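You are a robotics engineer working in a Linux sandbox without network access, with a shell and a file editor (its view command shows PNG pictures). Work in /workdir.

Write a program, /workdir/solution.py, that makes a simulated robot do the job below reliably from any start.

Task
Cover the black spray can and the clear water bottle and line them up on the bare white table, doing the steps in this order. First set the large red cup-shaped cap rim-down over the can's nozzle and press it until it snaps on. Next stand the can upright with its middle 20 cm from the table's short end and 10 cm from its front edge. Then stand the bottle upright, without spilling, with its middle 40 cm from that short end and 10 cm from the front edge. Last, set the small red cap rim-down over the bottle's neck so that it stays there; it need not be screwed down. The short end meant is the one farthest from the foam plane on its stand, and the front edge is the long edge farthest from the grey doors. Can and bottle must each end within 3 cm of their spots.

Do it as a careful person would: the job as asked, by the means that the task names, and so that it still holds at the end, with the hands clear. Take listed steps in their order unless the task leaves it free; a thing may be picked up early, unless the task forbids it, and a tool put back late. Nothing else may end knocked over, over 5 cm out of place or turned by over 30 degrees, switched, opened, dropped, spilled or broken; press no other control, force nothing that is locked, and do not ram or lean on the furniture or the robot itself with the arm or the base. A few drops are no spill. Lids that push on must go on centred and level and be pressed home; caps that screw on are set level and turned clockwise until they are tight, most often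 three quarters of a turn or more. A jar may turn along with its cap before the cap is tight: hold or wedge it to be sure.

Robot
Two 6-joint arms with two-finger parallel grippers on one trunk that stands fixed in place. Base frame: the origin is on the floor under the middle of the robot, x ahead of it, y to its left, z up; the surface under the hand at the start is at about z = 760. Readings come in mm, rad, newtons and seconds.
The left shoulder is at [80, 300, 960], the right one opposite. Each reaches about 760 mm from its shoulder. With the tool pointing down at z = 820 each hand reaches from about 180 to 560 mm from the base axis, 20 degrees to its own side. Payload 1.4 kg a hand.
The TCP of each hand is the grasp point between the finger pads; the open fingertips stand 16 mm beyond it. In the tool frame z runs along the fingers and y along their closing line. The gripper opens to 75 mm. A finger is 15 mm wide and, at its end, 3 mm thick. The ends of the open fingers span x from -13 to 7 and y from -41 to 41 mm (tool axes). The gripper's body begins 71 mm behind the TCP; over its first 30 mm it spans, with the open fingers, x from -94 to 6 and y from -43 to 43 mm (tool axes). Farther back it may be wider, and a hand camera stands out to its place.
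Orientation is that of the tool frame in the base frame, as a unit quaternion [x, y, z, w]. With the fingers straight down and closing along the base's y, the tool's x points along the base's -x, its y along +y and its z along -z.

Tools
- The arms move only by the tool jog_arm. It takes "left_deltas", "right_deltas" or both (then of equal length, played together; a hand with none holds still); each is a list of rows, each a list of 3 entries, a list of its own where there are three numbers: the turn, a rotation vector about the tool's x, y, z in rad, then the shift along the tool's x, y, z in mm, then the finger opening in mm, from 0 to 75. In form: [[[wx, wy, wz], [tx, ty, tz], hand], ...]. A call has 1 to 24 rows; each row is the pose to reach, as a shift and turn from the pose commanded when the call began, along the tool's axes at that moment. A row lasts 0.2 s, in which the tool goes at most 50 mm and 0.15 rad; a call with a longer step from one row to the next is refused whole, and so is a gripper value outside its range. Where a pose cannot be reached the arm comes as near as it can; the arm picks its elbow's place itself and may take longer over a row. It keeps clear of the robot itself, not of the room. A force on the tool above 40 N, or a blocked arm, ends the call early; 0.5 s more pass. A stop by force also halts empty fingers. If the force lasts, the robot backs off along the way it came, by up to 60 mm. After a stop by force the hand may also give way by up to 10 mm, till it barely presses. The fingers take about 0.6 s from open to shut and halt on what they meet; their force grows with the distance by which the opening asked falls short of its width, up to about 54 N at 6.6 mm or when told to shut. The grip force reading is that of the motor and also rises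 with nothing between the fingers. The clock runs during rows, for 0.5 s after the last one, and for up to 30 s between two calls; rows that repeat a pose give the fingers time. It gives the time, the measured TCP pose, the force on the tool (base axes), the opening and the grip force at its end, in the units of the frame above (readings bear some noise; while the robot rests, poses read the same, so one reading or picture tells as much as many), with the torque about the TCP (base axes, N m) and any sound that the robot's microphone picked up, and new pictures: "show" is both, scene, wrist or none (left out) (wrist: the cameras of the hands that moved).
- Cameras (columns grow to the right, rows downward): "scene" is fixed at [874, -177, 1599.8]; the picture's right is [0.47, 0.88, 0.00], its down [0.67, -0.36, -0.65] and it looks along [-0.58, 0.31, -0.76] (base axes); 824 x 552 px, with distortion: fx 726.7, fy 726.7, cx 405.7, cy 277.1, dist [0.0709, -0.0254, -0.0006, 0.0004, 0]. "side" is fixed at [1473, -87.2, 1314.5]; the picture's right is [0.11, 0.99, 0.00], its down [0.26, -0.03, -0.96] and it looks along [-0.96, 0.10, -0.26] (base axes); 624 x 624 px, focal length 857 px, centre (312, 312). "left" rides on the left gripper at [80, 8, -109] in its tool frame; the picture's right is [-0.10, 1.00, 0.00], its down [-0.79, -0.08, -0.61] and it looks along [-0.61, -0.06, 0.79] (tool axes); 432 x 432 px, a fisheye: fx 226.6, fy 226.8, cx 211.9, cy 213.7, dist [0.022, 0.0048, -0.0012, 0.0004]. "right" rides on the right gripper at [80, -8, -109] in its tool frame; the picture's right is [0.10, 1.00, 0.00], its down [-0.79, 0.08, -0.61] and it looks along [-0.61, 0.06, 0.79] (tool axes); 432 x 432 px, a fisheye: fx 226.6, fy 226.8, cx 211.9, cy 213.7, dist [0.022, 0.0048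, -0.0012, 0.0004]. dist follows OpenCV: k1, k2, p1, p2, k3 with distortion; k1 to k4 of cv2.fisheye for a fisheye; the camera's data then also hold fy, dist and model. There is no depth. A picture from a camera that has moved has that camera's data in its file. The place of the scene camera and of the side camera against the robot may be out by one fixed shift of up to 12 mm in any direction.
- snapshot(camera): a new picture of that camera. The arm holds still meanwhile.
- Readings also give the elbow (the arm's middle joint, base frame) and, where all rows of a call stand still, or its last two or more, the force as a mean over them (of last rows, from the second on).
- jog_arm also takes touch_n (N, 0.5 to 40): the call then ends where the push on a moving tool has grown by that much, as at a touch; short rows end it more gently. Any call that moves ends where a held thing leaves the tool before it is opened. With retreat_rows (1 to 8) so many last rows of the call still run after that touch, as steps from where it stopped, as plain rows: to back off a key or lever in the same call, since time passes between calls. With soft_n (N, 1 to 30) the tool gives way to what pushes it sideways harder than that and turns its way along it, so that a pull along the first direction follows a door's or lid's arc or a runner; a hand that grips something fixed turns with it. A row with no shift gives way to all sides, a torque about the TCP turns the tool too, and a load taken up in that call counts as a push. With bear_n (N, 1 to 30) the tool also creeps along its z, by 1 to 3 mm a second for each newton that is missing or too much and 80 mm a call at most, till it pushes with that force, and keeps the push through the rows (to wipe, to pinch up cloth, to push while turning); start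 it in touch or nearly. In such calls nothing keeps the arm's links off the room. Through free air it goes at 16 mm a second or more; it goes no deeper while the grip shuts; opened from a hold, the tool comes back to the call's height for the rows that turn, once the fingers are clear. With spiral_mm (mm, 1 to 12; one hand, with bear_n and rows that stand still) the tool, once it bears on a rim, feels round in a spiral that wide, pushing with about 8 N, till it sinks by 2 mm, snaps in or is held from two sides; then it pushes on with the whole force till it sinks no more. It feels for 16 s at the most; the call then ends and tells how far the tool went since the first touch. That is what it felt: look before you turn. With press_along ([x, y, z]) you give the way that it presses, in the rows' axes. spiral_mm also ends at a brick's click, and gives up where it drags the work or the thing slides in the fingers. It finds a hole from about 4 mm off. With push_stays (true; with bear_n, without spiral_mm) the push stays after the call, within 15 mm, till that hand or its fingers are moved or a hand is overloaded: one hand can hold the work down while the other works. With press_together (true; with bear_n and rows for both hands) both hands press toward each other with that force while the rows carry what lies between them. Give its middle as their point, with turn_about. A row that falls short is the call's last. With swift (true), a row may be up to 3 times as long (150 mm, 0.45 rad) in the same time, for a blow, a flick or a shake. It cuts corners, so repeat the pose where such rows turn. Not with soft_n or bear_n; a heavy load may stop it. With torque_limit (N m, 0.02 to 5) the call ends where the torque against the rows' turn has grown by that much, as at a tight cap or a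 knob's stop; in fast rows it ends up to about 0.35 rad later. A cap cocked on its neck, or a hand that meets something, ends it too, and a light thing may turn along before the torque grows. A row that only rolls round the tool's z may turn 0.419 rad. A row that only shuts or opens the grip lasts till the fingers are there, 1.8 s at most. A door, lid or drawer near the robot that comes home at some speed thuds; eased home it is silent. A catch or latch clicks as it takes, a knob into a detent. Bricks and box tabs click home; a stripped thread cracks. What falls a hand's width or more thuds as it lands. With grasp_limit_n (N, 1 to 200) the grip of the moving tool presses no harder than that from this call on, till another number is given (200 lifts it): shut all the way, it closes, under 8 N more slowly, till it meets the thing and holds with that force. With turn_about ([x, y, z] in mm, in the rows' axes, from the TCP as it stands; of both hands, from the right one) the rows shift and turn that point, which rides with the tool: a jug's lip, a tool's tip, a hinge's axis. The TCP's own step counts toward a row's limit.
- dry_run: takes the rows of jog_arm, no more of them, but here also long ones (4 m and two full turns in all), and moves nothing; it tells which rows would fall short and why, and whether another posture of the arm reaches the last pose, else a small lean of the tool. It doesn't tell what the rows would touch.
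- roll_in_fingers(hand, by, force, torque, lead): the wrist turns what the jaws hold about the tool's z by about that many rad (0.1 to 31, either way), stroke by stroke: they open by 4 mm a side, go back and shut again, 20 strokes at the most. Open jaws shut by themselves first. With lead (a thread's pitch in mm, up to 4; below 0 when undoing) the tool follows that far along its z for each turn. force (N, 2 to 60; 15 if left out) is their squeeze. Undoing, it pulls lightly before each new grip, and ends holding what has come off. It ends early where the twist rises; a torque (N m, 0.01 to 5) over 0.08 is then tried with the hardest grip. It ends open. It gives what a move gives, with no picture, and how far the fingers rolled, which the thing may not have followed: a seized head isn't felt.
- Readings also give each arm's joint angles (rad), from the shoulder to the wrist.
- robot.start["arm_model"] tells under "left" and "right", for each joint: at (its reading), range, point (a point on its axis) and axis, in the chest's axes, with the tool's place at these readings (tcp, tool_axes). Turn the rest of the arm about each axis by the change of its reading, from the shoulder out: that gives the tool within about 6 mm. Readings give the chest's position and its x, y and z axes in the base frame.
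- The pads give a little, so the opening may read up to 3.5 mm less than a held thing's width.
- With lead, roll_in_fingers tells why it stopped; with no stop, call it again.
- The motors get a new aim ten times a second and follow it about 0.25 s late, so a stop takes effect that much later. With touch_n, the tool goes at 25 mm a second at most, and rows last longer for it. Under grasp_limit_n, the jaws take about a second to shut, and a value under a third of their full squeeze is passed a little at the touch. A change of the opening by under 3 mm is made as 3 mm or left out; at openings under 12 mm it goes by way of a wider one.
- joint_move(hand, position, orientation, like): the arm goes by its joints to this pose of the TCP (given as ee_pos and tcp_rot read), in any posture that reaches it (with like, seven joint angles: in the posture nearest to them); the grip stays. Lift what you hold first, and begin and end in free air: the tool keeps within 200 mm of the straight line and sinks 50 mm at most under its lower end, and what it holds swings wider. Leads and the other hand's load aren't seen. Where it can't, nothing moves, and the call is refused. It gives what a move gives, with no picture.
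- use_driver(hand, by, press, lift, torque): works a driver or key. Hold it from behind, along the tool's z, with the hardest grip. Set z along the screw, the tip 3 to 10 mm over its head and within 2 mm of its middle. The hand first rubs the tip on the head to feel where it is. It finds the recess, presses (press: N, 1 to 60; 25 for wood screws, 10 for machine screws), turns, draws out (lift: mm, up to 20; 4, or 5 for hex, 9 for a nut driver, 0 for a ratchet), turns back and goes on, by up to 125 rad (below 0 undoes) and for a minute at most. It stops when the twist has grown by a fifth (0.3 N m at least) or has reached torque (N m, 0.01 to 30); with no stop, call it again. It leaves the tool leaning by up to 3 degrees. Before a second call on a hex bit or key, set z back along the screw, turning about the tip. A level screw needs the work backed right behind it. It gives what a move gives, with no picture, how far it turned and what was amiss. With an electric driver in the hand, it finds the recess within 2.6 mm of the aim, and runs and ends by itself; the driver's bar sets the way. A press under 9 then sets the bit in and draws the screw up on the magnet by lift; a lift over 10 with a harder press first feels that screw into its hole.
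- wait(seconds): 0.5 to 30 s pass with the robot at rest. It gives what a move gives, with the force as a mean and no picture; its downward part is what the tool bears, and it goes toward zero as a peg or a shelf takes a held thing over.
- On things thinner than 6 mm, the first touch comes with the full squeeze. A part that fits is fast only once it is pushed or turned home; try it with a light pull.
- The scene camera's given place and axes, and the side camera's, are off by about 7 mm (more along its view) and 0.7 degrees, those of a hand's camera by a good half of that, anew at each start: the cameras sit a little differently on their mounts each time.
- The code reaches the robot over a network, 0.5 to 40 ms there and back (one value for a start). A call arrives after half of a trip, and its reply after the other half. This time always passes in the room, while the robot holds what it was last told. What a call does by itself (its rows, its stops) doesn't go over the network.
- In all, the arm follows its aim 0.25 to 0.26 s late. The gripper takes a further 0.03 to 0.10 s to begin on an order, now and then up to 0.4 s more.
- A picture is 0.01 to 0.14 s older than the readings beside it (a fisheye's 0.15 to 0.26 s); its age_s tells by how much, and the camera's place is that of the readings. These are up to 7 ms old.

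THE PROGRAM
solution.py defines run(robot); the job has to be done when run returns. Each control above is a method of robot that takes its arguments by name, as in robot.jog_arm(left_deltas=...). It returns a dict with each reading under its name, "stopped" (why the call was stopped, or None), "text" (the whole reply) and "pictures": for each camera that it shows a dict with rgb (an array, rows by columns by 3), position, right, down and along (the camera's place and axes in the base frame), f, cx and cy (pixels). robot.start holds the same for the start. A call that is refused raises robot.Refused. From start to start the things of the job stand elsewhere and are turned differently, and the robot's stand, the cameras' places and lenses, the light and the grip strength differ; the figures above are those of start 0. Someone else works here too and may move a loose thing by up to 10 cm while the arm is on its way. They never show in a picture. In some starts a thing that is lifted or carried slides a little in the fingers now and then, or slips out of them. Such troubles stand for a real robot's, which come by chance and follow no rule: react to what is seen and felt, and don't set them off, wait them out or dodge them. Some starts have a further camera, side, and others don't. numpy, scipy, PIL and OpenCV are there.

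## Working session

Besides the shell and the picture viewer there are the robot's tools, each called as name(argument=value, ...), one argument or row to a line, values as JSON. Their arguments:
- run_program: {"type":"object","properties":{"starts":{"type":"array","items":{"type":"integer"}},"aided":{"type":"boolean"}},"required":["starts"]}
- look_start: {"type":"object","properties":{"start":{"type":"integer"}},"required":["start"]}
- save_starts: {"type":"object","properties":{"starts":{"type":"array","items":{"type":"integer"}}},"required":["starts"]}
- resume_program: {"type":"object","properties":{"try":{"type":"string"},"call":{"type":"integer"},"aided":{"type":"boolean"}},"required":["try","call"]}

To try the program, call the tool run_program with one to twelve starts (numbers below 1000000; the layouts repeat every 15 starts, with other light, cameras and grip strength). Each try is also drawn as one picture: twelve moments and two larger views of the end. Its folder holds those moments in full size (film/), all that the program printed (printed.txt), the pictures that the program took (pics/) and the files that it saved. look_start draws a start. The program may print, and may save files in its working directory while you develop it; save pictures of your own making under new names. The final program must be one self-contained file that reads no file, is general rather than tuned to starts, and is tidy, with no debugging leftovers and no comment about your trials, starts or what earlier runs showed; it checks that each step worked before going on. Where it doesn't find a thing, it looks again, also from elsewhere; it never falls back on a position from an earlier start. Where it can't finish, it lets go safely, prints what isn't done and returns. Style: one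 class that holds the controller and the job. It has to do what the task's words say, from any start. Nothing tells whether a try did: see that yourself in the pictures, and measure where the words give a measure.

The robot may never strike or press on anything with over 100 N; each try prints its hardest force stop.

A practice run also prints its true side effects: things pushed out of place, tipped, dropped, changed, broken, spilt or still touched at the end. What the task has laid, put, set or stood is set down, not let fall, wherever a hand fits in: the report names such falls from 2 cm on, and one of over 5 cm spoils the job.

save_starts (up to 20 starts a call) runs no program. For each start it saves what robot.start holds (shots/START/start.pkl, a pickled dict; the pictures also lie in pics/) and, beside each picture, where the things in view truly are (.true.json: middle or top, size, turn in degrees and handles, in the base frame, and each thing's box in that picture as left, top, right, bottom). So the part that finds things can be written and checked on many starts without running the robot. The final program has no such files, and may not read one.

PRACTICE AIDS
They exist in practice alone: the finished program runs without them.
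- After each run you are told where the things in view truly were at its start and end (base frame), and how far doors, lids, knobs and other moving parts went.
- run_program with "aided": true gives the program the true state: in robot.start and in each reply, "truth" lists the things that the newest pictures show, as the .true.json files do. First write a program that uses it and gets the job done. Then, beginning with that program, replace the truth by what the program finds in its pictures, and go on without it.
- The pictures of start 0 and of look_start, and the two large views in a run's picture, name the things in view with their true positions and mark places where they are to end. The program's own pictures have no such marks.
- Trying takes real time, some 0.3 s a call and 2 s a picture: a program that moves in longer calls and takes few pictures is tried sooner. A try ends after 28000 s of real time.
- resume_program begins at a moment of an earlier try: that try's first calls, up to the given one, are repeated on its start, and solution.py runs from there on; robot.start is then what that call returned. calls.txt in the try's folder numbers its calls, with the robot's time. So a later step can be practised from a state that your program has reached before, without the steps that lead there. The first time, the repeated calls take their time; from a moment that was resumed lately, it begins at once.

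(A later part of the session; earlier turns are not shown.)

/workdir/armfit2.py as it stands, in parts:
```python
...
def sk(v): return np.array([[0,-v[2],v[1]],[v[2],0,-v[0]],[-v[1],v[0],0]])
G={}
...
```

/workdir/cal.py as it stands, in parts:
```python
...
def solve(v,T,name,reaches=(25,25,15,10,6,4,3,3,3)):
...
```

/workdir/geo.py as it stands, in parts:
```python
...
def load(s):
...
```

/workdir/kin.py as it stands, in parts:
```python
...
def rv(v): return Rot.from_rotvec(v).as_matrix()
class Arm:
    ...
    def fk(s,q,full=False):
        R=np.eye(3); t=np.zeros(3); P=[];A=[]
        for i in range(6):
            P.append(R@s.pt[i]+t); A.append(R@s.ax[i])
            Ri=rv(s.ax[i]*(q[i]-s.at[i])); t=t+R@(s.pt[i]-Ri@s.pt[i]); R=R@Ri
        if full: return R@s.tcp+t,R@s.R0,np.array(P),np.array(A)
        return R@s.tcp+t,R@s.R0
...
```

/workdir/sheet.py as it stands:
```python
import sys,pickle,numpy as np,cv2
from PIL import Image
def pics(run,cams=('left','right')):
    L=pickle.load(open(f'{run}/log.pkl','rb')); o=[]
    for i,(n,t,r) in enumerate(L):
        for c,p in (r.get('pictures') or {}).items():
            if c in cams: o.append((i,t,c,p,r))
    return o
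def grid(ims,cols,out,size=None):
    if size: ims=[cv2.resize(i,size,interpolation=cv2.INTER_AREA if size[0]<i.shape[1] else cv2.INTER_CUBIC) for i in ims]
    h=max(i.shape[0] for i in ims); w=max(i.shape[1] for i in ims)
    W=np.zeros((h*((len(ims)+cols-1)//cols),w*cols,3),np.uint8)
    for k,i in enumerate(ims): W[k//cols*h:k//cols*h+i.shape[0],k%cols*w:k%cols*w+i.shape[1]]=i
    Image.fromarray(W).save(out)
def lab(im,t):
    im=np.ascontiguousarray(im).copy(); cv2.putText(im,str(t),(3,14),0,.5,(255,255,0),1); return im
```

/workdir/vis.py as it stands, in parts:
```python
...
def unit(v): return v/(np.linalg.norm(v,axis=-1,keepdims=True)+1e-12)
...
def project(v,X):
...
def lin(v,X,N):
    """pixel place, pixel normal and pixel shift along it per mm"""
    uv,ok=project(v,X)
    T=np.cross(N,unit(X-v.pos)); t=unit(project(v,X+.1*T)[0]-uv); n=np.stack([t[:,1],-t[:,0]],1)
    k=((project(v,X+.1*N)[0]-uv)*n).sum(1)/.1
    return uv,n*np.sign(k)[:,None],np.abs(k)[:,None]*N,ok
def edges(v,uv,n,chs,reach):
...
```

View /workdir/start0/pics/000_scene.png

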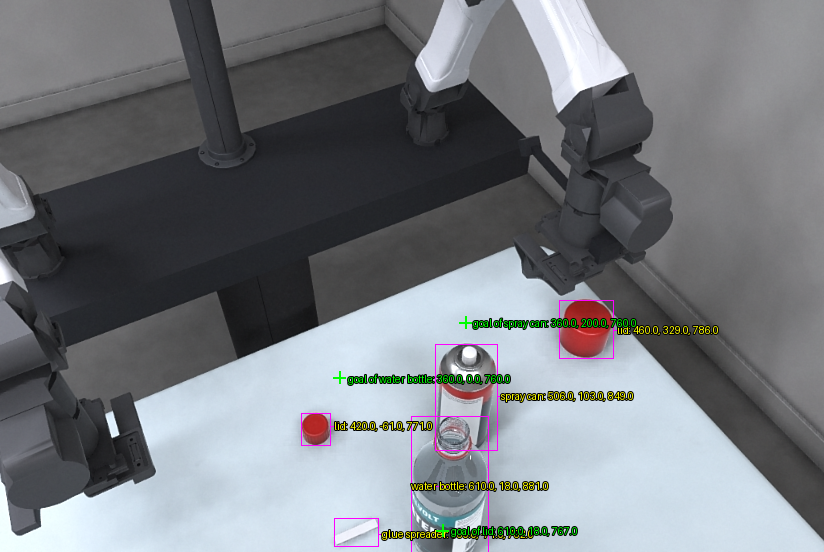

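```bash
cd /workdir && cat exp.py && python armfit2.py && python -c "
import pickle,pprint
d=pickle.load(open('shots/0/start.pkl','rb'))
pprint.pprint(d['arm_model']['left'])
import json,glob
print(json.load(open(glob.glob('shots/0/pics/*scene.true.json')[0])))
"
```

```text
def run(robot):
    b=B(robot); T=b.truth()
    rng=np.random.default_rng(int(abs(robot.start['pictures']['scene']['position'][0])*10))
    obs=[(np.array(T[n]['centre'][:2]),r,z) for n,r,z in(('spray can',33,939),('water bottle',38,1003),('big',33,811),('small',18,782))]
    def clear(p,R):
        pts=[p+R@np.array(v) for v in([0,40,15],[0,-40,15],[80,0,-109],[-90,0,-80],[-44,60,-80],[-44,-60,-80],[0,0,-80],[20,0,-130],[-44,0,-160])]
        return all(x[2]>790 and all(x[2]>z+40 or np.hypot(*(x[:2]-c))>r+55 for c,r,z in obs) for x in pts) and p[2]>790
    for h in('left','right'):
        b.move(h,b.cmd[h][0]+[0,0,60],tool(0,D(5)));
        b.move(h,[330,b.cmd[h][0][1],1070],tool(0,D(25)))
    for h in('left','right'):
        s=1 if h=='left' else -1; n=0; a=b.arm[h]
        while n<22:
            az=-s*D(rng.uniform(-5,45)); r=rng.uniform(220,520)
            p=np.array([60+r*np.cos(az),s*300+r*np.sin(az),rng.uniform(820,1120)])
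            R=tool(az+D(rng.uniform(-30,30)),D(rng.uniform(5,62)))@rv([0,0,D(rng.uniform(-15,15))])
            p0,R0=b.cmd[h]; w=Rot.from_matrix(R0.T@R).as_rotvec()
            eye=p+R@[80,0,-109]; look=R@[-.3,0,.95]
            vis=sum(look@(v:=np.r_[c,800]-eye)/np.linalg.norm(v)>.8 and (R.T@v)[0]/(R.T@v)[2]>-.6 for c,_,_ in obs)
            if vis<3 or p[1]*s<-60: continue
            if all(clear(p0+(p-p0)*u,R0@rv(w*u)) for u in np.linspace(0,1,12)) and all(a.ik(p0+(p-p0)*u+[0,0,15],R0@rv(w*u))[1]<1 for u in(.3,.6,1)):
                b.move(h,p,R,hold=3,show='wrist',tag=f'{h}{n}'); n+=1
                if n%8==0: b.snap('scene'); b.snap('side')
        b.move(h,np.r_[b.cmd[h][0][:2],max(b.cmd[h][0][2],1040)]); b.move(h,[300,s*330,1070],tool(0,D(25)),hold=2)
    b.snap('scene'); b.snap('side')
    b.save()
start0 right 23 [-7.39 -1.57  6.51  0.52 -2.16  0.24] [2.15 2.81 1.   0.61 0.26 0.45]
start0 left 22 [-3.43 -0.4   2.71 -0.02 -0.85 -0.11] [1.54 1.59 1.25 0.26 0.27 0.25]
start16 right 23 [-7.89 -3.53  3.16  0.33  0.21 -0.1 ] [1.48 3.01 3.37 0.55 0.62 0.21]
start16 left 21 [-1.23  3.68 -6.54 -1.25  2.83 -2.74] [4.27 3.23 5.27 0.8  1.21 0.87]
start20 right 23 [-4.01 -6.   -3.22 -1.98  2.16  5.17] [2.32 2.79 2.39 0.62 0.48 0.57]
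start20 left 23 [-6.86 -1.93  4.87  1.49 -0.67  1.15] [2.24 2.02 2.3  0.41 0.64 0.35]
start24 right 22 [-7.06 -3.31 -8.    0.55  2.98  0.41] [2.27 5.32 5.71 1.11 0.64 1.  ]
start24 left 21 [ 1.94 -1.84 -6.6   1.07  1.21 -4.52] [4.25 2.48 4.64 0.43 1.14 0.41]
start27 right 23 [-8.82 -4.73  4.26 -0.28  0.08 -0.31] [2.39 2.13 2.41 0.2  0.19 0.13]
start27 left 23 [-0.98  1.12  2.68 -0.95  1.06  3.01] [1.38 1.15 1.42 0.42 0.23 0.41]
start3 right 23 [-5.88  0.09  6.52  1.97 -1.44 -4.68] [1.85 1.99 1.35 0.44 0.58 0.27]
start3 left 23 [-9.15  5.95  0.41 -0.1   1.72 -0.62] [1.63 3.41 3.8  0.41 0.19 0.52]
start4 right 23 [-14.37   3.69  12.32  -0.27  -3.97  -5.64] [4.48 3.69 2.7  1.11 0.68 0.96]
start4 left 22 [-0.27  4.77 -6.55 -1.01  3.2  -0.91] [3.03 2.92 2.69 0.8  0.5  0.77]
start8 right 23 [-4.   -3.2  -0.36 -0.02 -0.14  2.32] [2.04 1.46 1.52 0.31 0.23 0.33]
start8 left 23 [ 1.73  0.6   0.89  0.59  0.91 -2.3 ] [1.6  2.33 2.53 0.25 0.4  0.43]
res [2.39 2.03 1.92 0.55 0.41 0.3 ]
 mean [ 2.1  -0.44 -5.25  0.01  0.54 -0.6 ] 
 std [2.99 2.45 4.11 1.02 1.78 2.79]
res [2.   1.8  1.97 0.22 0.25 0.22]
 mean [ 1.18 -0.49 -5.07 -0.08 -0.14 -0.09 -0.2   0.49 -0.42  0.73 -0.05  0.16] 
 std [4.95 1.66 5.17 0.48 0.31 1.01 0.55 0.55 0.54 1.82 1.06 1.63]
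start0 right [ 6.75  1.8  -7.5   0.42 -0.4  -0.43  0.12 -1.4   0.71 -1.87 -0.15  0.92  0.09 -0.01  0.24  1.1  -0.12]
start0 left [ 3.35 -1.54 -3.3   0.17 -0.48  0.33 -0.14 -0.2  -0.16 -0.42  0.08  0.41  0.07 -0.04  0.43 -0.36 -1.98]
start16 right [ 5.36 -1.23 -5.47  0.19 -0.07  0.09  0.27  0.04 -2.06  0.64  0.3   0.05 -0.01  0.24  0.39 -0.95 -0.61]
start16 left [-2.93 -3.37  2.64  0.12  0.03 -0.73 -0.5   0.77 -1.5   2.1   1.57  1.02  0.    0.09  0.96 -0.83 -1.  ]
start20 right [-0.49 -2.71 -4.34 -0.75  0.27  1.99 -0.9   0.72 -1.65  1.73 -1.68  2.55  0.03  0.12  0.6   0.49  0.25]
start20 left [ 1.01 -2.45 -7.89 -0.12 -0.15  0.84 -0.8  -0.4   0.06 -0.67 -2.28 -0.83  0.03  0.01  0.23 -0.29 -0.85]
start24 right [ 7.9   2.38  1.32 -0.83  0.23  0.4   0.38  1.98 -2.93  2.98  2.03  0.08 -0.11  0.16  0.48 -0.75  0.13]
start24 left [-4.61 -0.73  4.65  0.47  0.01 -1.06 -0.91  1.01 -2.    0.73 -0.96  2.53  0.02  0.22  0.58  0.08 -1.84]
start27 right [ 5.42  1.39 -9.03 -0.73  0.12 -0.51 -0.31 -0.14 -1.54 -0.01  0.15 -0.05  0.06  0.2   0.24  0.29 -0.59]
start27 left [-2.55 -0.96 -2.59 -0.62 -0.2   0.64  0.24  0.81 -2.08  1.51  0.37 -2.09 -0.04  0.24 -0.08 -1.13 -2.37]
start3 right [ 2.61  2.58 -6.96  0.9  -0.39 -1.63  0.83 -1.02  0.59 -1.    1.39 -2.42  0.08 -0.04  0.1   1.15 -0.5 ]
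start3 left [ 1.52 -1.28 -5.88 -0.14  0.1   0.08 -0.24 -0.43  0.14  1.15  0.08  0.26  0.05 -0.05  0.85  1.18  0.04]
start4 right [  5.55   1.14 -15.96   0.43  -0.25  -2.16   0.27  -2.02   2.26  -3.57  -0.79  -3.68   0.1   -0.06  -0.49   1.02  -0.99]
start4 left [-3.08 -1.36  2.52 -0.12 -0.19  0.3  -0.58  1.6  -2.62  2.82  0.58  0.97 -0.03  0.11  1.18  1.75  2.24]
start8 right [ 2.23  0.11 -3.15 -0.03 -0.58  0.44 -0.41 -0.28 -0.25  0.09 -0.33  1.63  0.08 -0.02  0.66  0.12 -2.09]
start8 left [-5.13  1.09  1.86 -0.07 -0.22 -1.1  -0.37  0.13 -0.65  1.19 -0.75  0.74  0.02 -0.    0.65  0.7   0.79]
res [1.71 1.64 1.76 0.21 0.27 0.21]
 mean [ 1.43 -0.32 -3.69 -0.04 -0.13 -0.16 -0.19  0.07 -0.86  0.46 -0.02  0.13  0.03  0.07  0.44  0.22 -0.59] 
 std [4.05 1.8  5.22 0.48 0.24 1.   0.49 1.02 1.37 1.67 1.1  1.65 0.05 0.11 0.4  0.85 1.15]
res [1.64 1.64 1.78 0.19 0.27 0.2 ]
 mean [ 1.32 -0.32 -3.59 -0.04 -0.16 -0.17 -0.19  0.04 -0.81  0.24 -0.02  0.13  0.03  0.07  0.44 -0.85 -0.03  0.23  0.15 -0.13] 
 std [4.06 1.81 5.19 0.48 0.25 1.   0.48 1.03 1.37 1.32 1.1  1.64 0.06 0.11 0.38 1.21 0.05 0.62 0.15 0.23]
res [1.56 1.53 1.69 0.21 0.26 0.24]
 mean [ 1.52 -0.14 -3.76 -0.01 -0.1  -0.17 -0.14  0.16 -1.13  0.35 -0.04  0.17  0.02  0.12  0.47  0.29 -1.08 -0.18  0.29  0.18  0.2  -0.05 -0.12] 
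 std [3.9  1.71 5.2  0.49 0.24 1.03 0.5  1.54 1.73 1.93 1.11 1.63 0.19 0.21 0.37 1.36 0.98 0.54 1.68 0.23 0.28 0.52 0.18]
res [0.94 1.04 1.02 0.08 0.14 0.16]
 mean [ 1.05 -0.58 -3.39 -0.04  0.13 -0.05 -0.09 -0.02 -0.53  1.   -0.3   0.5   0.03  0.04  0.31  0.77 -0.09  1.59  0.21 -0.35 -0.05 -0.84  0.13] 
 std [4.   1.54 3.75 0.36 0.21 0.75 0.43 0.47 0.66 2.01 1.26 2.03 0.02 0.07 0.25 0.54 0.73 8.16 3.41 2.64 0.18 0.22 0.23]
{'at': [0.00559, 0.46757, 0.0, 1.62769, 1.0465, 1.57725, -0.00401],
 'axis': [[0.0, 0.0, -1.0],
          [0.0056, 1.0, 0.0],
          [0.0, 0.0, 0.0],
          [0.0056, 1.0, 0.0],
          [0.0056, 1.0, 0.0],
          [1.0, -0.0056, 0.0],
          [0.0, -0.0065, 1.0]],
 'point': [[60.0, 300.0, -40.9],
           [80.0, 299.9, 0.0],
           [80.0, 299.9, 0.0],
           [199.0, 299.2, 235.7],
           [441.1, 297.9, 164.9],
           [480.6, 297.7, 90.9],
           [441.1, 298.1, 55.6]],
 'range': [[-2.58309, 3.01942],
           [-1.53589, 2.05949],
           [0.0, 0.0],
           [0.03491, 3.05433],
           [-1.53589, 1.53589],
           [0.03491, 3.10669],
           [-2.05949, 2.05949]],
 'slides': [False, False, False, False, False, False, False],
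 'tcp': [397.1, 299.4, -75.4],
 'tool_axes': [[-1.0, 0.0096, 0.0001],
               [0.0096, 0.9999, 0.0065],
               [0.0, 0.0065, -1.0]]}
{'time_s': 0.0, 'things': [{'name': 'spray can', 'centre': [506.0, 103.0, 849.0], 'size': [66.0, 66.0, 179.0], 'yaw': 165.0, 'tilt': 0, 'foot_top_z': [760.0, 939.0], 'box': [435, 344, 497, 450]}, {'name': 'work table', 'top': [825.0, -513.0, 760.0], 'size': [1780.0, 1080.0], 'yaw': -90.0}, {'name': 'water bottle', 'centre': [610.0, 18.0, 881.0], 'size': [76.0, 76.0, 243.0], 'yaw': 0.0, 'tilt': 0, 'foot_top_z': [760.0, 1003.0], 'box': [411, 416, 488, 555]}, {'name': 'lid', 'centre': [420.0, -61.0, 771.0], 'size': [35.0, 35.0, 22.0], 'yaw': -90.0, 'tilt': 0, 'foot_top_z': [760.0, 782.0], 'box': [301, 413, 330, 445]}, {'name': 'lid', 'centre': [460.0, 329.0, 786.0], 'size': [66.0, 66.0, 51.0], 'yaw': -90.0, 'tilt': 0, 'foot_top_z': [760.0, 811.0], 'box': [559, 300, 613, 358]}, {'name': 'glue spreader', 'centre': [560.0, -71.0, 762.0], 'size': [52.0, 11.0, 4.0], 'yaw': -94.0, 'tilt': 0, 'foot_top_z': [760.0, 764.0], 'box': [334, 518, 378, 546]}, {'name': 'tablet leg', 'centre': [636.0, -489.0, 806.0], 'moves': 'turns', 'axis': [1.0, 0.0, 0.0], 'pivot': [636.0, -506.0, 851.0], 'now': -0.1, 'shut_open': [-45.0, 0.0]}, {'name': 'tablet', 'centre': [636.0, -528.0, 826.0], 'size': [208.0, 149.0, 9.0], 'yaw': 0.0, 'tilt': 59, 'foot_top_z': [760.0, 892.0]}]}
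```

```bash
cd /workdir && sed '/^for k,g in G.items():$/,$d' armfit2.py > af.py && cat >> af.py <<'EOF'
mp=[5,2,5]+[.01]*3
def fit2(design,prior):
    res=[];xs={}
    for k,g in G.items():
        Hs=[design(e) for e in g]; Ws=[np.linalg.inv(np.linalg.inv(e.A)*.3+np.diag([.3**2]*3+[.001**2]*3)) for e in g]
        w=np.ones(len(g))
        for it in range(5):
            A=sum(u*H.T@W@H for H,W,u in zip(Hs,Ws,w))+np.diag(1/np.array(prior)**2); x=np.linalg.solve(A,sum(u*H.T@W@e.y for H,W,e,u in zip(Hs,Ws,g,w)))
            r=np.array([e.y-H@x for H,e in zip(Hs,g)]); chi=np.array([a@W@a for a,W in zip(r,Ws)]); w=1/(1+chi/60)
        res.append(np.c_[r,chi]); xs[k]=x
    r=np.vstack(res); print('res',1.48*np.median(np.abs(r[:,:6]),0)*([1]*3+[57.3]*3),'chi',np.percentile(r[:,6],[25,50,75,90]))
    s=np.where(np.array(prior)<.5,57.3,1); X=np.array(list(xs.values()))*s
    print(' mean',X.mean(0),'\n std ',X.std(0))
    return xs
EOF
cat > af3.py <<'EOF'
from af import *
T3=np.eye(6)[:,:3]
def links(e):
    d=[e.P[2]-e.P[1],e.P[3]-e.P[2]]
    return np.array([np.r_[unit(v),0,0,0] for v in d]).T
jo=[.015,.015,.015,.04,.04,.04]; fl=[.002,.002,.01]
print('base'); xs=fit2(lambda e:np.c_[e.M,e.J,(e.J*e.tau)[:,1:4],T3],mp+jo+fl+[10]*3)
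for k,x in xs.items():
    g=G[k]; D=[np.c_[e.J,(e.J*e.tau)[:,1:4],T3]@x[6:] for e in g]
    t=np.array([d[:3]+np.cross(d[3:],e.p-e.c) for d,e in zip(D,g)])
    print(k[0][9:],k[1],'mount',x[:3],'base',x[-3:],'tcp0',t[0],'mean',t.mean(0),'jo',x[6:12]*57.3)
print('links'); xs=fit2(lambda e:np.c_[e.M,e.J,(e.J*e.tau)[:,1:4],links(e)],mp+jo+fl+[10]*2)
print('links+base'); xs=fit2(lambda e:np.c_[e.M,e.J,(e.J*e.tau)[:,1:4],T3,links(e)],mp+jo+fl+[10]*5)
print('base+gain'); xs=fit2(lambda e:np.c_[e.M,e.J,(e.J*e.tau)[:,1:4],T3,e.J*(e.q-[0,.5,1.6,.8,1.57,0])],mp+jo+fl+[10]*3+[.02]*6)
print('base+flex56'); xs=fit2(lambda e:np.c_[e.M,e.J,(e.J*e.tau)[:,1:],T3],mp+jo+fl+[.02,.02]+[10]*3)
print('base+backlash'); xs=fit2(lambda e:np.c_[e.M,e.J,(e.J*e.tau)[:,1:4],T3,(e.J*np.tanh(e.tau/.03))[:,3:]],mp+jo+fl+[10]*3+[.01]*3)
print('base+dirbacklash'); xs=fit2(lambda e:np.c_[e.M,e.J,(e.J*e.tau)[:,1:4],T3,(e.J*np.sign(e.tm))],mp+jo+fl+[10]*3+[.01]*6)
print('base+rot'); xs=fit2(lambda e:np.c_[e.M,e.J,(e.J*e.tau)[:,1:4],T3,np.r_[-sk(e.c-e.P[0]),np.eye(3)][:,:2]],mp+jo+fl+[10]*3+[.01]*2)
EOF
python af3.py
```

```text
base
res [1.03 1.13 1.2  0.17 0.2  0.2 ] chi [ 8.75 15.58 24.81 39.33]
 mean [ 1.8  -0.54 -4.78 -0.16 -0.12  0.05 -0.1  -0.26 -0.34  0.49 -0.08  0.35  0.05  0.04  0.38  2.7   0.14 -0.21] 
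 std  [3.79 1.83 3.99 0.35 0.28 0.36 0.39 0.42 0.6  2.07 1.19 2.56 0.02 0.07 0.19 8.3  3.17 2.73]
start0 right mount [ 5.51  0.38 -7.26] base [-7.2   0.93  0.  ] tcp0 [ 2.33  0.24 -1.91] mean [-0.5   3.02  4.15] jo [-0.2  -0.29 -0.2  -2.21 -0.09  0.33]
start0 left mount [ 3.41 -1.93 -2.54] base [-0.02  0.84  0.85] tcp0 [ 3.1   1.18 -0.33] mean [1.21 0.74 2.46] jo [-0.1  -0.22 -0.17 -0.48  0.05  0.47]
start16 right mount [ 3.57 -0.21 -7.04] base [ 3.23 -0.46  0.96] tcp0 [-0.16  0.11  1.39] mean [-1.11 -1.31 -0.54] jo [ 0.1  -0.8   0.62  0.19 -0.   -0.04]
start16 left mount [ 0.06 -2.31 -0.76] base [12.03 -0.34  3.32] tcp0 [0.53 0.36 3.42] mean [ 1.45  4.52 -6.29] jo [ 0.37 -0.37 -0.07  2.3   1.69  2.63]
start20 right mount [-2.27  0.09 -8.16] base [ 7.98 -8.7  -3.95] tcp0 [ 0.79 -1.35 -4.02] mean [ 0.2  -4.38 -8.96] jo [-0.38  0.33 -0.87  2.13 -2.11  4.54]
start20 left mount [ 2.19 -3.47 -4.07] base [-1.8   1.6   4.26] tcp0 [ 2.03 -0.17  2.85] mean [-1.2  -0.11  4.51] jo [-0.74 -0.24  0.04 -1.15 -2.38 -0.99]
start24 right mount [ 8.39  2.09 -6.71] base [15.52  0.98 -4.15] tcp0 [ 2.34  0.68 -0.22] mean [ 3.39 -2.96 -8.13] jo [ 0.72 -0.53 -0.25  3.42  1.85  0.98]
start24 left mount [-4.55 -2.84  7.17] base [4.03 5.09 2.38] tcp0 [ 2.33  2.66 -0.02] mean [ 0.21  5.12 -3.02] jo [-0.77  0.68 -1.2   0.65 -1.36  3.91]
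start27 right mount [  4.38   1.16 -10.12] base [-1.07  0.81 -2.25] tcp0 [ 1.87 -2.14 -1.54] mean [ 1.04 -1.28 -0.17] jo [-0.38 -0.09 -1.69  0.15  0.15 -0.35]
start27 left mount [ 1.03 -0.67 -4.55] base [ 4.57 -4.02 -0.52] tcp0 [ 0.85 -1.38  0.28] mean [ 1.63  0.28 -1.5 ] jo [ 0.08  0.46 -0.97  1.67  0.38 -2.59]
start3 right mount [ 2.5   1.31 -5.84] base [-6.26  4.34  0.27] tcp0 [-0.15 -0.49 -0.22] mean [-0.56  1.57  3.76] jo [ 0.53 -0.4  -0.39 -1.15  1.74 -3.71]
start3 left mount [ 3.42 -2.45 -7.62] base [ 4.86 -0.01  0.54] tcp0 [-1.82  0.46  1.36] mean [-2.22  3.31 -2.67] jo [-0.11 -0.87  0.69  1.1   0.1   0.69]
start4 right mount [ 6.64  1.59 -7.29] base [-17.04   3.17   3.43] tcp0 [ 2.38 -1.78 -0.16] mean [-3.22  4.18 12.83] jo [-0.33 -0.37 -0.26 -4.61 -0.4  -5.57]
start4 left mount [-1.18 -3.27 -6.95] base [16.84 -0.39 -4.71] tcp0 [  4.03   5.56 -11.71] mean [  4.75   5.68 -12.5 ] jo [-0.06 -0.38 -0.72  3.87  0.38  1.48]
start8 right mount [ 1.9   0.71 -3.52] base [ 2.86 -2.67 -0.61] tcp0 [ 1.39 -0.53 -1.08] mean [ 0.01 -2.05 -1.78] jo [-0.14 -0.43  0.01  0.43 -0.44  2.23]
start8 left mount [-6.21  1.19 -1.13] base [ 4.6   1.11 -3.26] tcp0 [-0.52 -1.31  0.  ] mean [-1.84  0.51 -3.73] jo [-0.25 -0.67 -0.04  1.49 -0.9   1.61]
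links
res [1.54 1.65 1.53 0.19 0.22 0.2 ] chi [11.79 22.86 42.65 90.61]
 mean [ 1.88  0.04 -3.27 -0.02 -0.11 -0.05 -0.21 -0.06 -0.51  0.39 -0.03  0.18  0.04  0.05  0.39  1.35  0.69] 
 std  [4.22 2.4  5.09 0.47 0.26 0.53 0.48 0.57 1.04 1.85 1.14 2.11 0.03 0.11 0.28 0.97 2.46]
links+base
res [1.08 1.15 1.2  0.17 0.2  0.2 ] chi [ 8.65 15.38 24.36 37.53]
 mean [ 2.33 -0.49 -4.38 -0.15 -0.11  0.04 -0.1  -0.25 -0.25  0.47 -0.09  0.37  0.05  0.02  0.37  3.05  0.16 -0.53  1.13 -0.23] 
 std  [3.77 1.93 4.06 0.35 0.29 0.37 0.4  0.41 0.51 2.08 1.19 2.57 0.02 0.06 0.18 8.23 3.15 2.41 0.94 0.82]
base+gain
res [1.06 1.06 1.17 0.16 0.19 0.19] chi [ 7.93 14.76 23.57 35.81]
 mean [ 2.17 -0.55 -3.99 -0.16 -0.1   0.05 -0.1  -0.13 -0.37  0.25 -0.08  0.35  0.04  0.05  0.56  2.76  0.45  0.98 -0.02  0.27  0.17  0.21 -0.06 -0.05] 
 std  [3.8  1.92 4.11 0.33 0.29 0.37 0.42 0.37 0.61 2.13 1.2  2.57 0.04 0.07 0.23 8.09 3.21 2.59 0.26 0.32 0.16 0.16 0.31 0.17]
base+flex56
res [1.03 1.15 1.19 0.16 0.2  0.2 ] chi [ 8.61 15.45 25.32 39.17]
 mean [ 1.79 -0.53 -4.6  -0.16 -0.13  0.05 -0.1  -0.28 -0.32  0.49 -0.09  0.35  0.05  0.03  0.39  0.14 -0.44  2.7   0.14 -0.14] 
 std  [3.77 1.84 3.92 0.34 0.27 0.36 0.39 0.42 0.59 2.05 1.19 2.56 0.02 0.07 0.18 0.5  0.7  8.26 3.2  2.52]
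base+backlash
res [1.   1.12 1.19 0.15 0.2  0.18] chi [ 8.5  15.08 25.1  39.38]
 mean [ 1.72 -0.51 -4.41 -0.15 -0.16  0.05 -0.09 -0.31 -0.29  0.46 -0.09  0.36  0.05  0.03  0.4   2.71  0.15 -0.05  0.04  0.04 -0.07] 
 std  [3.77 1.85 3.98 0.35 0.29 0.36 0.39 0.42 0.6  1.93 1.19 2.57 0.02 0.07 0.2  8.21 3.22 2.54 0.12 0.06 0.11]
base+dirbacklash
res [0.99 1.02 1.24 0.15 0.19 0.18] chi [ 7.43 13.47 21.41 36.71]
 mean [ 1.84 -0.51 -4.85 -0.16 -0.09  0.05 -0.09 -0.22 -0.34  0.49 -0.08  0.36  0.05  0.03  0.36  2.54  0.07 -0.34  0.03  0.01  0.02 -0.04  0.04  0.02] 
 std  [3.92 1.86 3.96 0.34 0.3  0.36 0.4  0.39 0.58 2.1  1.19 2.56 0.02 0.07 0.19 8.32 3.1  2.7  0.06 0.05 0.06 0.06 0.07 0.05]
base+rot
res [0.88 0.92 0.78 0.08 0.11 0.17] chi [ 4.67  8.02 15.51 25.  ]
 mean [ 1.18 -0.46 -5.04 -0.12  0.13  0.04 -0.03  0.23 -0.17  0.41 -0.2   0.53  0.04  0.02  0.28  2.91  0.18 -1.93 -0.01 -0.84] 
 std  [3.7  1.37 3.9  0.31 0.2  0.3  0.39 0.39 0.49 2.04 1.22 2.59 0.01 0.05 0.17 8.46 3.32 2.4  0.17 0.23]
```

```bash
cd /workdir && python - <<'EOF'
from geo import *
from sheet import *
ims=[]
for s in(0,3,5):
    d,th=load(s)
    for h in('left','right'):
        im=d['pictures'][h]['rgb'][130:400,60:372]
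        im=(255*(im/255.)**.6).astype(np.uint8)
        ims.append(lab(cv2.resize(im,None,fx=2,fy=2,interpolation=cv2.INTER_CUBIC),f'{s}{h}'))
grid(ims,2,'v/f.png')
EOF
```

```text
(no output)
```

View /workdir/v/f.png

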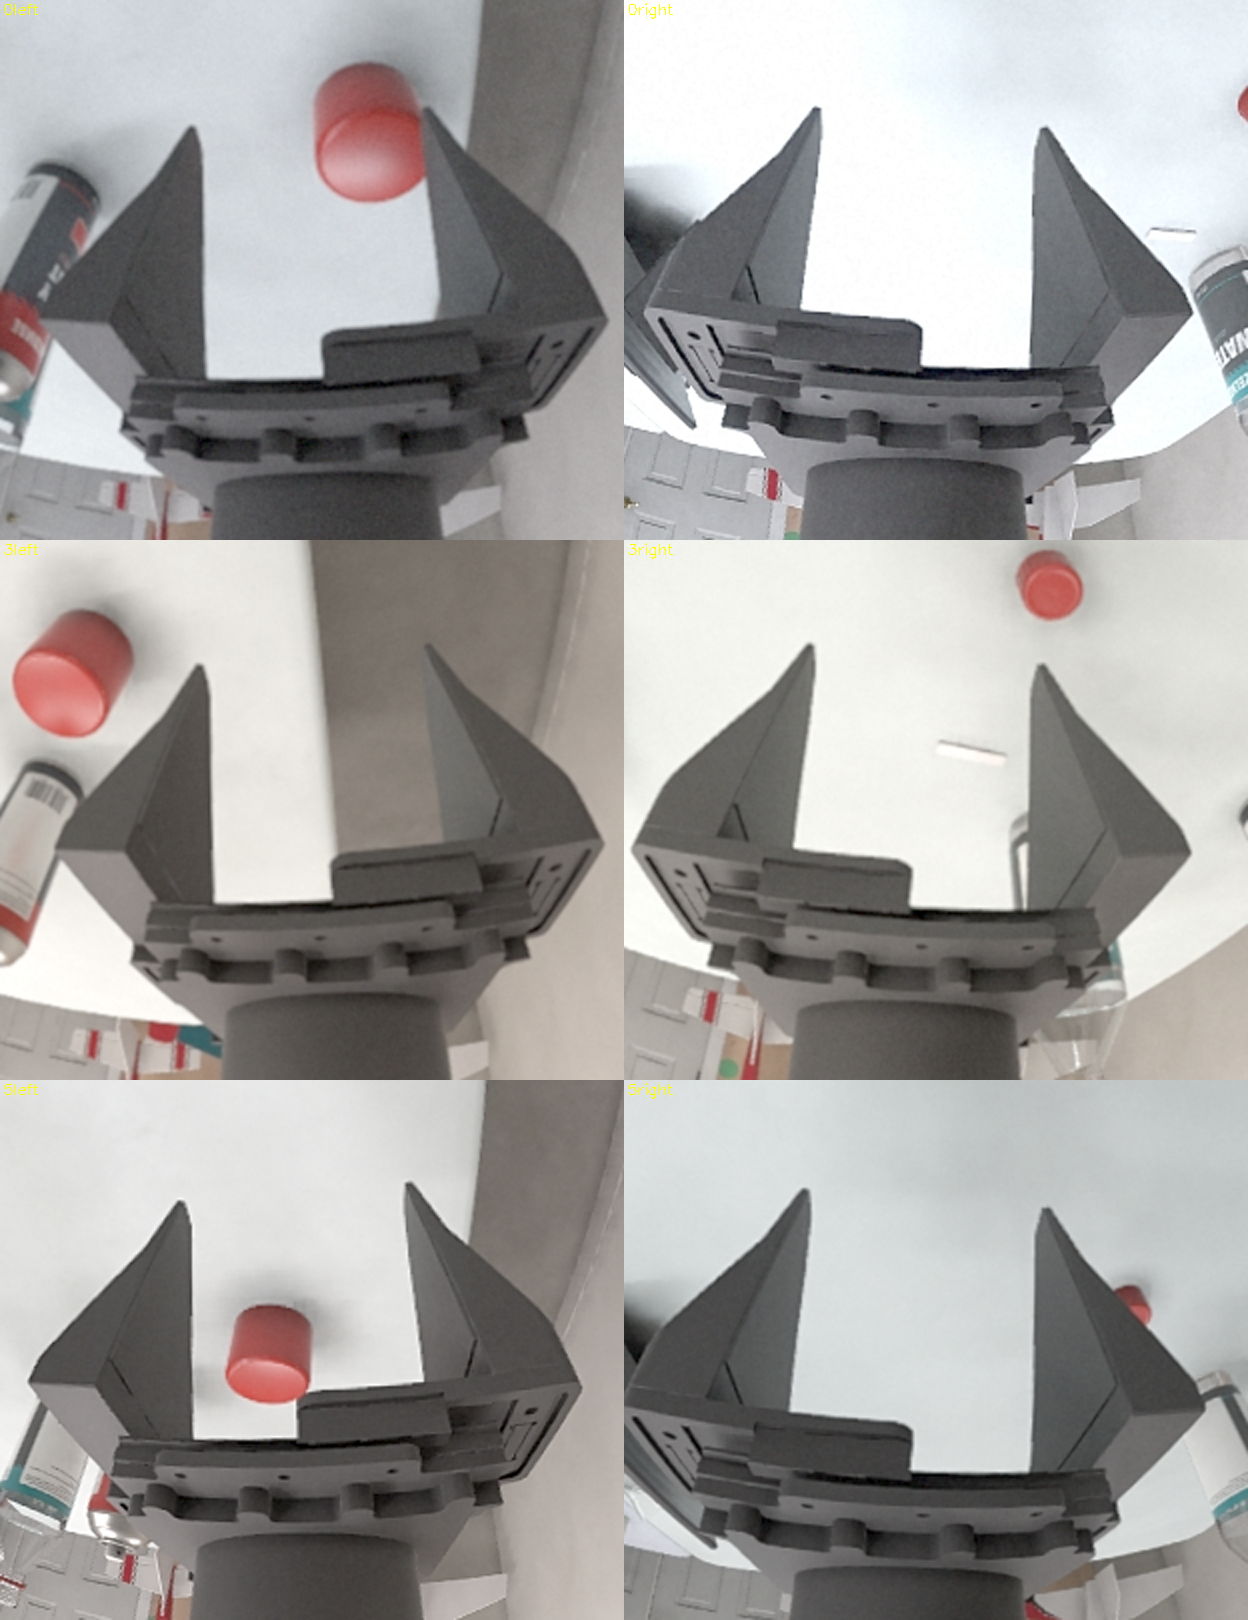

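```bash
cd /workdir && cat > af4.py <<'EOF'
from af import *
T3=np.eye(6)[:,:3]
def ent(k):
    L=pickle.load(open(k[0]+'/log.pkl','rb')); r=L[0][2]; h=k[1]
    a=kin.Arm(r['arm_model'][h]); q=np.array(r[h+'_joint angles'])[[0,1,3,4,5,6]]
    p,R,P,A=a.fk(q,True); c=p
    J=np.vstack([np.cross(A,c-P).T,A.T])
    com=[(1.4,(P[1]+P[2])/2,2),(1.0,(P[2]+P[3])/2,3),(.45,P[4],4),(.4,P[5],5),(.65,p+R@[-30,0,-100],6)]
    tau=np.array([sum(m*A[j]@np.cross(x-P[j],[0,0,-9.81e-3]) for m,x,k in com if k>j) for j in range(6)])
    return NS(J=J,tau=tau,c=c,p=p,P=P,q=q,M=np.zeros((6,6)))
H0={k:ent(k) for k in G}
jo=[.008,.008,.01,.04,.025,.045]; fl=[.002,.002,.01]
def des(e): return np.c_[e.M,e.J,(e.J*e.tau)[:,1:4],T3,np.r_[-sk(e.c-e.P[0]),np.eye(3)]]
xs=fit2(des,mp+jo+fl+[10]*3+[.02]*3)
for k,x in xs.items():
    d=des(H0[k])@x
    print(k[0][9:],k[1],'mount',x[:3],x[3:6]*57.3,'home',d[:3],d[3:]*57.3,'rot',x[-3:]*57.3,'p',H0[k].p.round())
EOF
python af4.py
```

```text
res [0.85 0.91 0.78 0.08 0.11 0.17] chi [ 4.6   8.01 15.33 25.66]
 mean [ 1.16 -0.44 -5.03 -0.12  0.14  0.04 -0.    0.22 -0.15  0.4  -0.2   0.54  0.05  0.02  0.28  2.94  0.18 -1.96 -0.   -0.85  0.08] 
 std  [3.71 1.37 3.9  0.31 0.2  0.29 0.05 0.35 0.45 2.04 1.22 2.61 0.01 0.04 0.16 8.47 3.3  2.38 0.17 0.23 0.33]
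start0 right mount [ 5.31 -0.36 -7.33] [ 0.07 -0.08  0.05] home [ 2.31  0.38 -1.46] [ 0.07 -2.37 -0.61] rot [-0.05 -0.64 -0.06] p [ 396. -299.  884.]
start0 left mount [ 1.54 -1.03 -3.3 ] [0.28 0.01 0.16] home [ 2.56  0.78 -0.35] [ 0.01 -0.97  0.58] rot [ 0.03 -1.11  0.03] p [397. 300. 884.]
start16 right mount [ 2.97 -0.71 -7.74] [0.19 0.1  0.12] home [0.21 0.11 1.05] [-0.02  0.14  0.05] rot [-0.12 -0.79  0.17] p [ 398. -301.  885.]
start16 left mount [-0.83 -1.57 -0.95] [-0.34  0.04  0.19] home [-0.35 -0.09  3.29] [1.55 2.47 2.37] rot [-0.01 -0.79 -0.4 ] p [399. 301. 885.]
start20 right mount [-1.96 -0.8  -7.91] [-0.3   0.42  0.4 ] home [ 0.91 -0.96 -2.85] [ 1.93  1.86 -5.11] rot [-0.33 -0.55 -0.32] p [ 398. -302.  885.]
start20 left mount [ 1.28 -2.36 -3.64] [-0.04  0.13  0.43] home [ 1.36 -0.09  2.85] [-2.25 -1.45 -0.16] rot [ 0.23 -1.    0.58] p [398. 302. 886.]
start24 right mount [ 7.95  2.13 -6.9 ] [-0.54  0.26 -0.36] home [ 2.46  0.76 -0.46] [-1.66  2.93 -0.31] rot [ 0.16 -0.59  0.67] p [ 399. -301.  885.]
start24 left mount [-5.23 -1.34  6.07] [0.14 0.43 0.02] home [ 1.26  1.72 -0.47] [-1.45  0.96  4.88] rot [ 0.2  -1.06  0.58] p [397. 300. 886.]
start27 right mount [  4.22   0.64 -10.02] [-0.72  0.31 -0.14] home [ 1.77 -1.56 -1.05] [-0.07 -0.39 -0.07] rot [-0.04 -0.46 -0.23] p [ 397. -298.  884.]
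start27 left mount [-0.57  0.52 -4.5 ] [-0.2   0.08  0.  ] home [ 0.7  -1.57  1.44] [ 0.45  0.85 -2.7 ] rot [ 0.09 -1.16 -0.16] p [398. 300. 885.]
start3 right mount [ 2.04  1.25 -5.77] [ 0.44  0.06 -0.42] home [ 0.23 -0.55 -0.59] [-1.55 -1.74  4.19] rot [ 0.15 -0.81  0.48] p [ 396. -302.  885.]
start3 left mount [ 3.09 -2.22 -7.97] [-0.14  0.4   0.38] home [-1.64  0.5   1.05] [-0.01  1.05  0.92] rot [-0.12 -0.82  0.03] p [398. 299. 886.]
start4 right mount [ 6.23  0.45 -7.92] [-0.04  0.27 -0.37] home [ 1.81 -0.54 -0.31] [ 0.48 -4.9   5.12] rot [-0.23 -0.81 -0.25] p [ 394. -298.  884.]
start4 left mount [-1.6  -2.57 -8.18] [-0.61 -0.25  0.36] home [ 2.67 -0.53 -1.41] [0.25 3.44 1.7 ] rot [ 0.16 -0.81 -0.  ] p [399. 300. 886.]
start8 right mount [-0.12 -0.59 -3.73] [ 0.03 -0.16  0.22] home [ 0.76 -0.43 -0.09] [ 0.48 -0.24 -2.75] rot [-0.28 -1.32 -0.09] p [ 397. -302.  885.]
start8 left mount [-5.74  1.48 -0.64] [-0.1   0.24 -0.38] home [-0.17 -1.16  0.5 ] [-0.83  0.73  2.06] rot [ 0.11 -0.86  0.17] p [397. 301. 886.]
```

```bash
cd /workdir && cat > fing.py <<'EOF'
exec(open('af4.py').read().split('for k,x in xs.items()')[0])
from scipy.optimize import least_squares
from scipy import ndimage as ndi
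def rays(v,uv):
    a=(uv-v.c)/v.f; td=np.hypot(*a.T); t=td.copy(); k=v.dist
    for i in range(10):
        t2=t*t; t=td/(1+t2*(k[0]+t2*(k[1]+t2*(k[2]+t2*k[3]))))
    return np.c_[a/td[:,None]*np.sin(t)[:,None],np.cos(t)]@v.R.T
DATA={}
for k,x in xs.items():
    os_=[o for o in O if (o.run,o.name)==k]; o=os_[3]; h=k[1]
    lum=np.percentile(np.array([o.v.ch['lum'] for o in os_]),80,axis=0).astype(np.float32)
    p=np.array(o.r[h+'_ee_pos']); R=Rot.from_quat(o.r[h+'_tcp_rot']).as_matrix()
    v=NS(**vars(o.v)); v.pos=R.T@(o.v.pos0-p); v.R=R.T@o.v.R0; v.nom=(v.pos,v.R)
    v.pos=v.pos+x[:3]; v.R=rv(x[3:6])@v.R; v.ch=dict(lum=lum)
    DATA[k]=v
    m=lum<.5*(np.median(lum[100:160,150:280])+np.median(lum[230:250,125:140]))
    tips=[]
    for u0,u1,y in((130,200,-38.5),(235,310,38.5)):
        sub=m[165:230,u0:u1]; r=np.argmax(sub.any(1)); c=np.mean(np.nonzero(sub[r])[0])
        d=rays(v,np.array([[u0+c,165+r-.3]]))[0]; tips.append(v.pos+d*(y-v.pos[1])/d[1])
    print(k[0][9:],h,v.nom[0],o.r[h+'_grip_width'],tips[0],tips[1],np.mean(tips,0))
pickle.dump(DATA,open('fing.pkl','wb'))
EOF
python fing.py
```

```text
res [0.85 0.91 0.78 0.08 0.11 0.17] chi [ 4.6   8.01 15.33 25.66]
 mean [ 1.16 -0.44 -5.03 -0.12  0.14  0.04 -0.    0.22 -0.15  0.4  -0.2   0.54  0.05  0.02  0.28  2.94  0.18 -1.96 -0.   -0.85  0.08] 
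 std  [3.71 1.37 3.9  0.31 0.2  0.29 0.05 0.35 0.45 2.04 1.22 2.61 0.01 0.04 0.16 8.47 3.3  2.38 0.17 0.23 0.33]
start0 right [  80.94   -7.81 -110.25] 75.0 [  8.88 -38.5   11.13] [ 9.94 38.5   8.97] [ 9.41  0.   10.05]
start0 left [  81.97    6.2  -110.2 ] 75.0 [ 11.64 -38.5    6.08] [ 5.03 38.5  17.43] [ 8.34  0.   11.75]
start16 right [  79.45   -7.65 -108.67] 75.0 [  9.88 -38.5    8.63] [ 7.23 38.5  14.35] [ 8.55  0.   11.49]
start16 left [  80.55    9.97 -108.37] 75.0 [  4.54 -38.5   21.01] [12.9  38.5   5.83] [ 8.72  0.   13.42]
start20 right [  79.55   -6.6  -109.17] 75.0 [  1.74 -38.5   16.36] [ 8.09 38.5   5.18] [ 4.92  0.   10.77]
start20 left [  81.78    9.55 -109.36] 75.0 [  9.11 -38.5   16.49] [ 24.68  38.5  -10.87] [16.9   0.    2.81]
start24 right [  80.31   -8.65 -109.69] 75.0 [ 10.11 -38.5    7.44] [ 7.87 38.5  12.4 ] [8.99 0.   9.92]
start24 left [  80.19    6.17 -108.58] 75.0 [  9.03 -38.5    6.92] [ 4.19 38.5  15.51] [ 6.61  0.   11.21]
start27 right [  80.39   -6.87 -109.12] 75.0 [  2.41 -38.5   19.94] [11.91 38.5   3.91] [ 7.16  0.   11.93]
start27 left [  81.86    8.78 -109.85] 75.0 [  7.05 -38.5   15.44] [11.93 38.5   6.74] [ 9.49  0.   11.09]
start3 right [  79.13   -8.   -108.35] 75.0 [  7.45 -38.5    9.53] [ 5.21 38.5  14.23] [ 6.33  0.   11.88]
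start3 left [  79.79    9.24 -107.35] 75.0 [  4.85 -38.5   18.02] [11.82 38.5   5.63] [ 8.33  0.   11.82]
start4 right [  80.87   -8.34 -109.71] 74.9 [ 11.43 -38.5    9.93] [ 9.63 38.5  14.09] [10.53  0.   12.01]
start4 left [  81.58    6.55 -109.3 ] 74.9 [  8.27 -38.5    7.52] [ 5.6  38.5  12.06] [6.93 0.   9.79]
start8 right [  80.3    -6.99 -109.21] 75.0 [  7.03 -38.5   10.92] [ 7.48 38.5  11.01] [ 7.26  0.   10.96]
start8 left [  81.5     9.02 -109.29] 75.0 [  6.01 -38.5   15.88] [11.77 38.5   5.6 ] [ 8.89  0.   10.74]
```

```bash
cd /workdir && cat > fing2.py <<'EOF'
from vis import *
import pickle
from sheet import grid,lab
from scipy.optimize import least_squares
np.set_printoptions(precision=2,suppress=True,linewidth=190)
DATA=pickle.load(open('fing.pkl','rb'))
def rays(v,uv):
    a=(uv-v.c)/v.f; td=np.hypot(*a.T); t=td.copy(); k=v.dist
    for i in range(10):
        t2=t*t; t=td/(1+t2*(k[0]+t2*(k[1]+t2*(k[2]+t2*k[3]))))
    return np.c_[a/td[:,None]*np.sin(t)[:,None],np.cos(t)]@v.R.T
V=list(DATA.values())
m=np.mean([v.pos-v.nom[0] for v in V],0); m[1]=0
for v in V: v.pos=v.pos-m; v.p1,v.R1=v.pos,v.R
v=DATA[('runs/010_start0','left')]
def at(px,ax,val):
    d=rays(v,np.array([[60+px[0]/2-.25,130+px[1]/2-.25]]))[0]; return v.pos+d*(val-v.pos[ax])/d[ax]
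S=[[at((202,160),1,-37.5),at((205,300),1,-37.5)],[at((183,140),0,7),at((160,176),0,7)],[at((140,198),0,7),at((65,270),0,7)]]
S=np.array(S)*[1,-1,1]; print(S)
def pts(S,eye):
    X=[];N=[];ids=[]
    for s in(-1,1):
        for i,(a,b) in enumerate(S*[1,s,1]):
            n=8 if i!=1 else 4
            P=a+(b-a)*((np.arange(n)+.5)/n)[:,None]; nn=unit(np.cross(P-eye,b-a)); nn*=np.sign(nn[:,1:2])*s*(-1 if i==0 else 1)
            X.append(P);N.append(nn);ids+=[i]*n
    return np.vstack(X),np.vstack(N),np.array(ids)
S0=S.copy()
for reach in(12,8,4,3,3):
    obs=[]
    for v in V:
        X,N,ids=pts(S,v.pos); uv,n,g,ok=lin(v,X,N); d,good=edges(v,uv,n,np.array(['dark']*len(X)),reach); obs.append((uv+d[:,None]*n,n,good&ok))
    def f(x):
        S=x[:18].reshape(3,2,3); r=[(S-S0).ravel()/np.array([15,.2,15]*2+[2,15,15]*4)]
        for v,o,y in zip(V,obs,x[18:].reshape(-1,6)):
            v.pos=v.p1+y[:3]; v.R=rv(y[3:]/100)@v.R1
            r.append(((project(v,pts(S,v.pos)[0])[0]-o[0])*o[1]).sum(1)*o[2]/.15); r.append(y/np.array([1.2]*3+[.25]*3))
        return np.concatenate(r)
    x=np.r_[S.ravel(),np.zeros(6*len(V))]
    s=least_squares(f,x,loss='soft_l1',max_nfev=6); r=f(s.x); S=s.x[:18].reshape(3,2,3)
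    print(reach,np.median(np.abs(r))*.15*1.48,np.mean([o[2].mean() for o in obs]))
print(S.reshape(3,6)); Y=s.x[18:].reshape(-1,6); print(Y.mean(0),Y.std(0))
print(r[18:].reshape(16,-1)[:,:40].mean(0)*.15)
M=np.array([np.r_[(v.pos-v.nom[0])@v.nom[1],np.degrees(Rot.from_matrix(v.nom[1].T@v.R).as_rotvec())] for v in V]); print(M.mean(0),M.std(0))
ims=[]
for v in V[:4]:
    im=cv2.cvtColor(cv2.resize(v.ch['lum'].clip(0,255).astype(np.uint8),None,fx=2,fy=2,interpolation=cv2.INTER_CUBIC),cv2.COLOR_GRAY2RGB)
    for p in project(v,pts(S,v.pos)[0])[0]: cv2.circle(im,tuple((p*2+.5).round().astype(int)),1,(255,0,0),-1)
    ims.append(im[320:660,100:760])
grid(ims,2,'v/f.png')
EOF
python fing2.py
```

```text
[[[ -1.76  37.5    9.14]
  [-29.75  37.5  -26.51]]

 [[  7.    41.74   8.73]
  [  7.    44.83  -9.28]]

 [[  7.    48.45 -18.61]
  [  7.    62.2  -44.57]]]
12 0.9141931447501367 1.0
8 0.6284325011272679 1.0
4 0.6062879597622118 0.978125
3 0.4240203082250077 0.9515625
3 0.4823083296449028 0.9546875
[[ -2.8   35.26   9.97 -30.8   35.93 -25.69]
 [  6.75  41.18   8.67   6.79  44.35  -9.33]
 [  6.82  48.21 -18.63   5.55  60.72 -45.25]]
[ 0.   -0.18 -0.01  0.14 -0.01  0.19] [0.67 0.56 0.21 0.52 0.68 0.59]
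[ 0.6   0.44  0.13  0.19  0.27  0.3   0.38  0.42 -0.09 -0.07 -0.06 -0.11 -0.01 -0.01  0.02  0.02 -0.03  0.01 -0.01  0.06  0.02 -0.31 -0.37 -0.38 -0.43 -0.32 -0.24  0.03  0.35  0.36  0.4
  0.36  0.34  0.33  0.29  0.29  0.29  0.27  0.27  0.4 ]
[-0.39  0.06  0.03  0.13 -0.05  0.15] [1.55 2.02 4.83 0.46 0.38 0.35]
```

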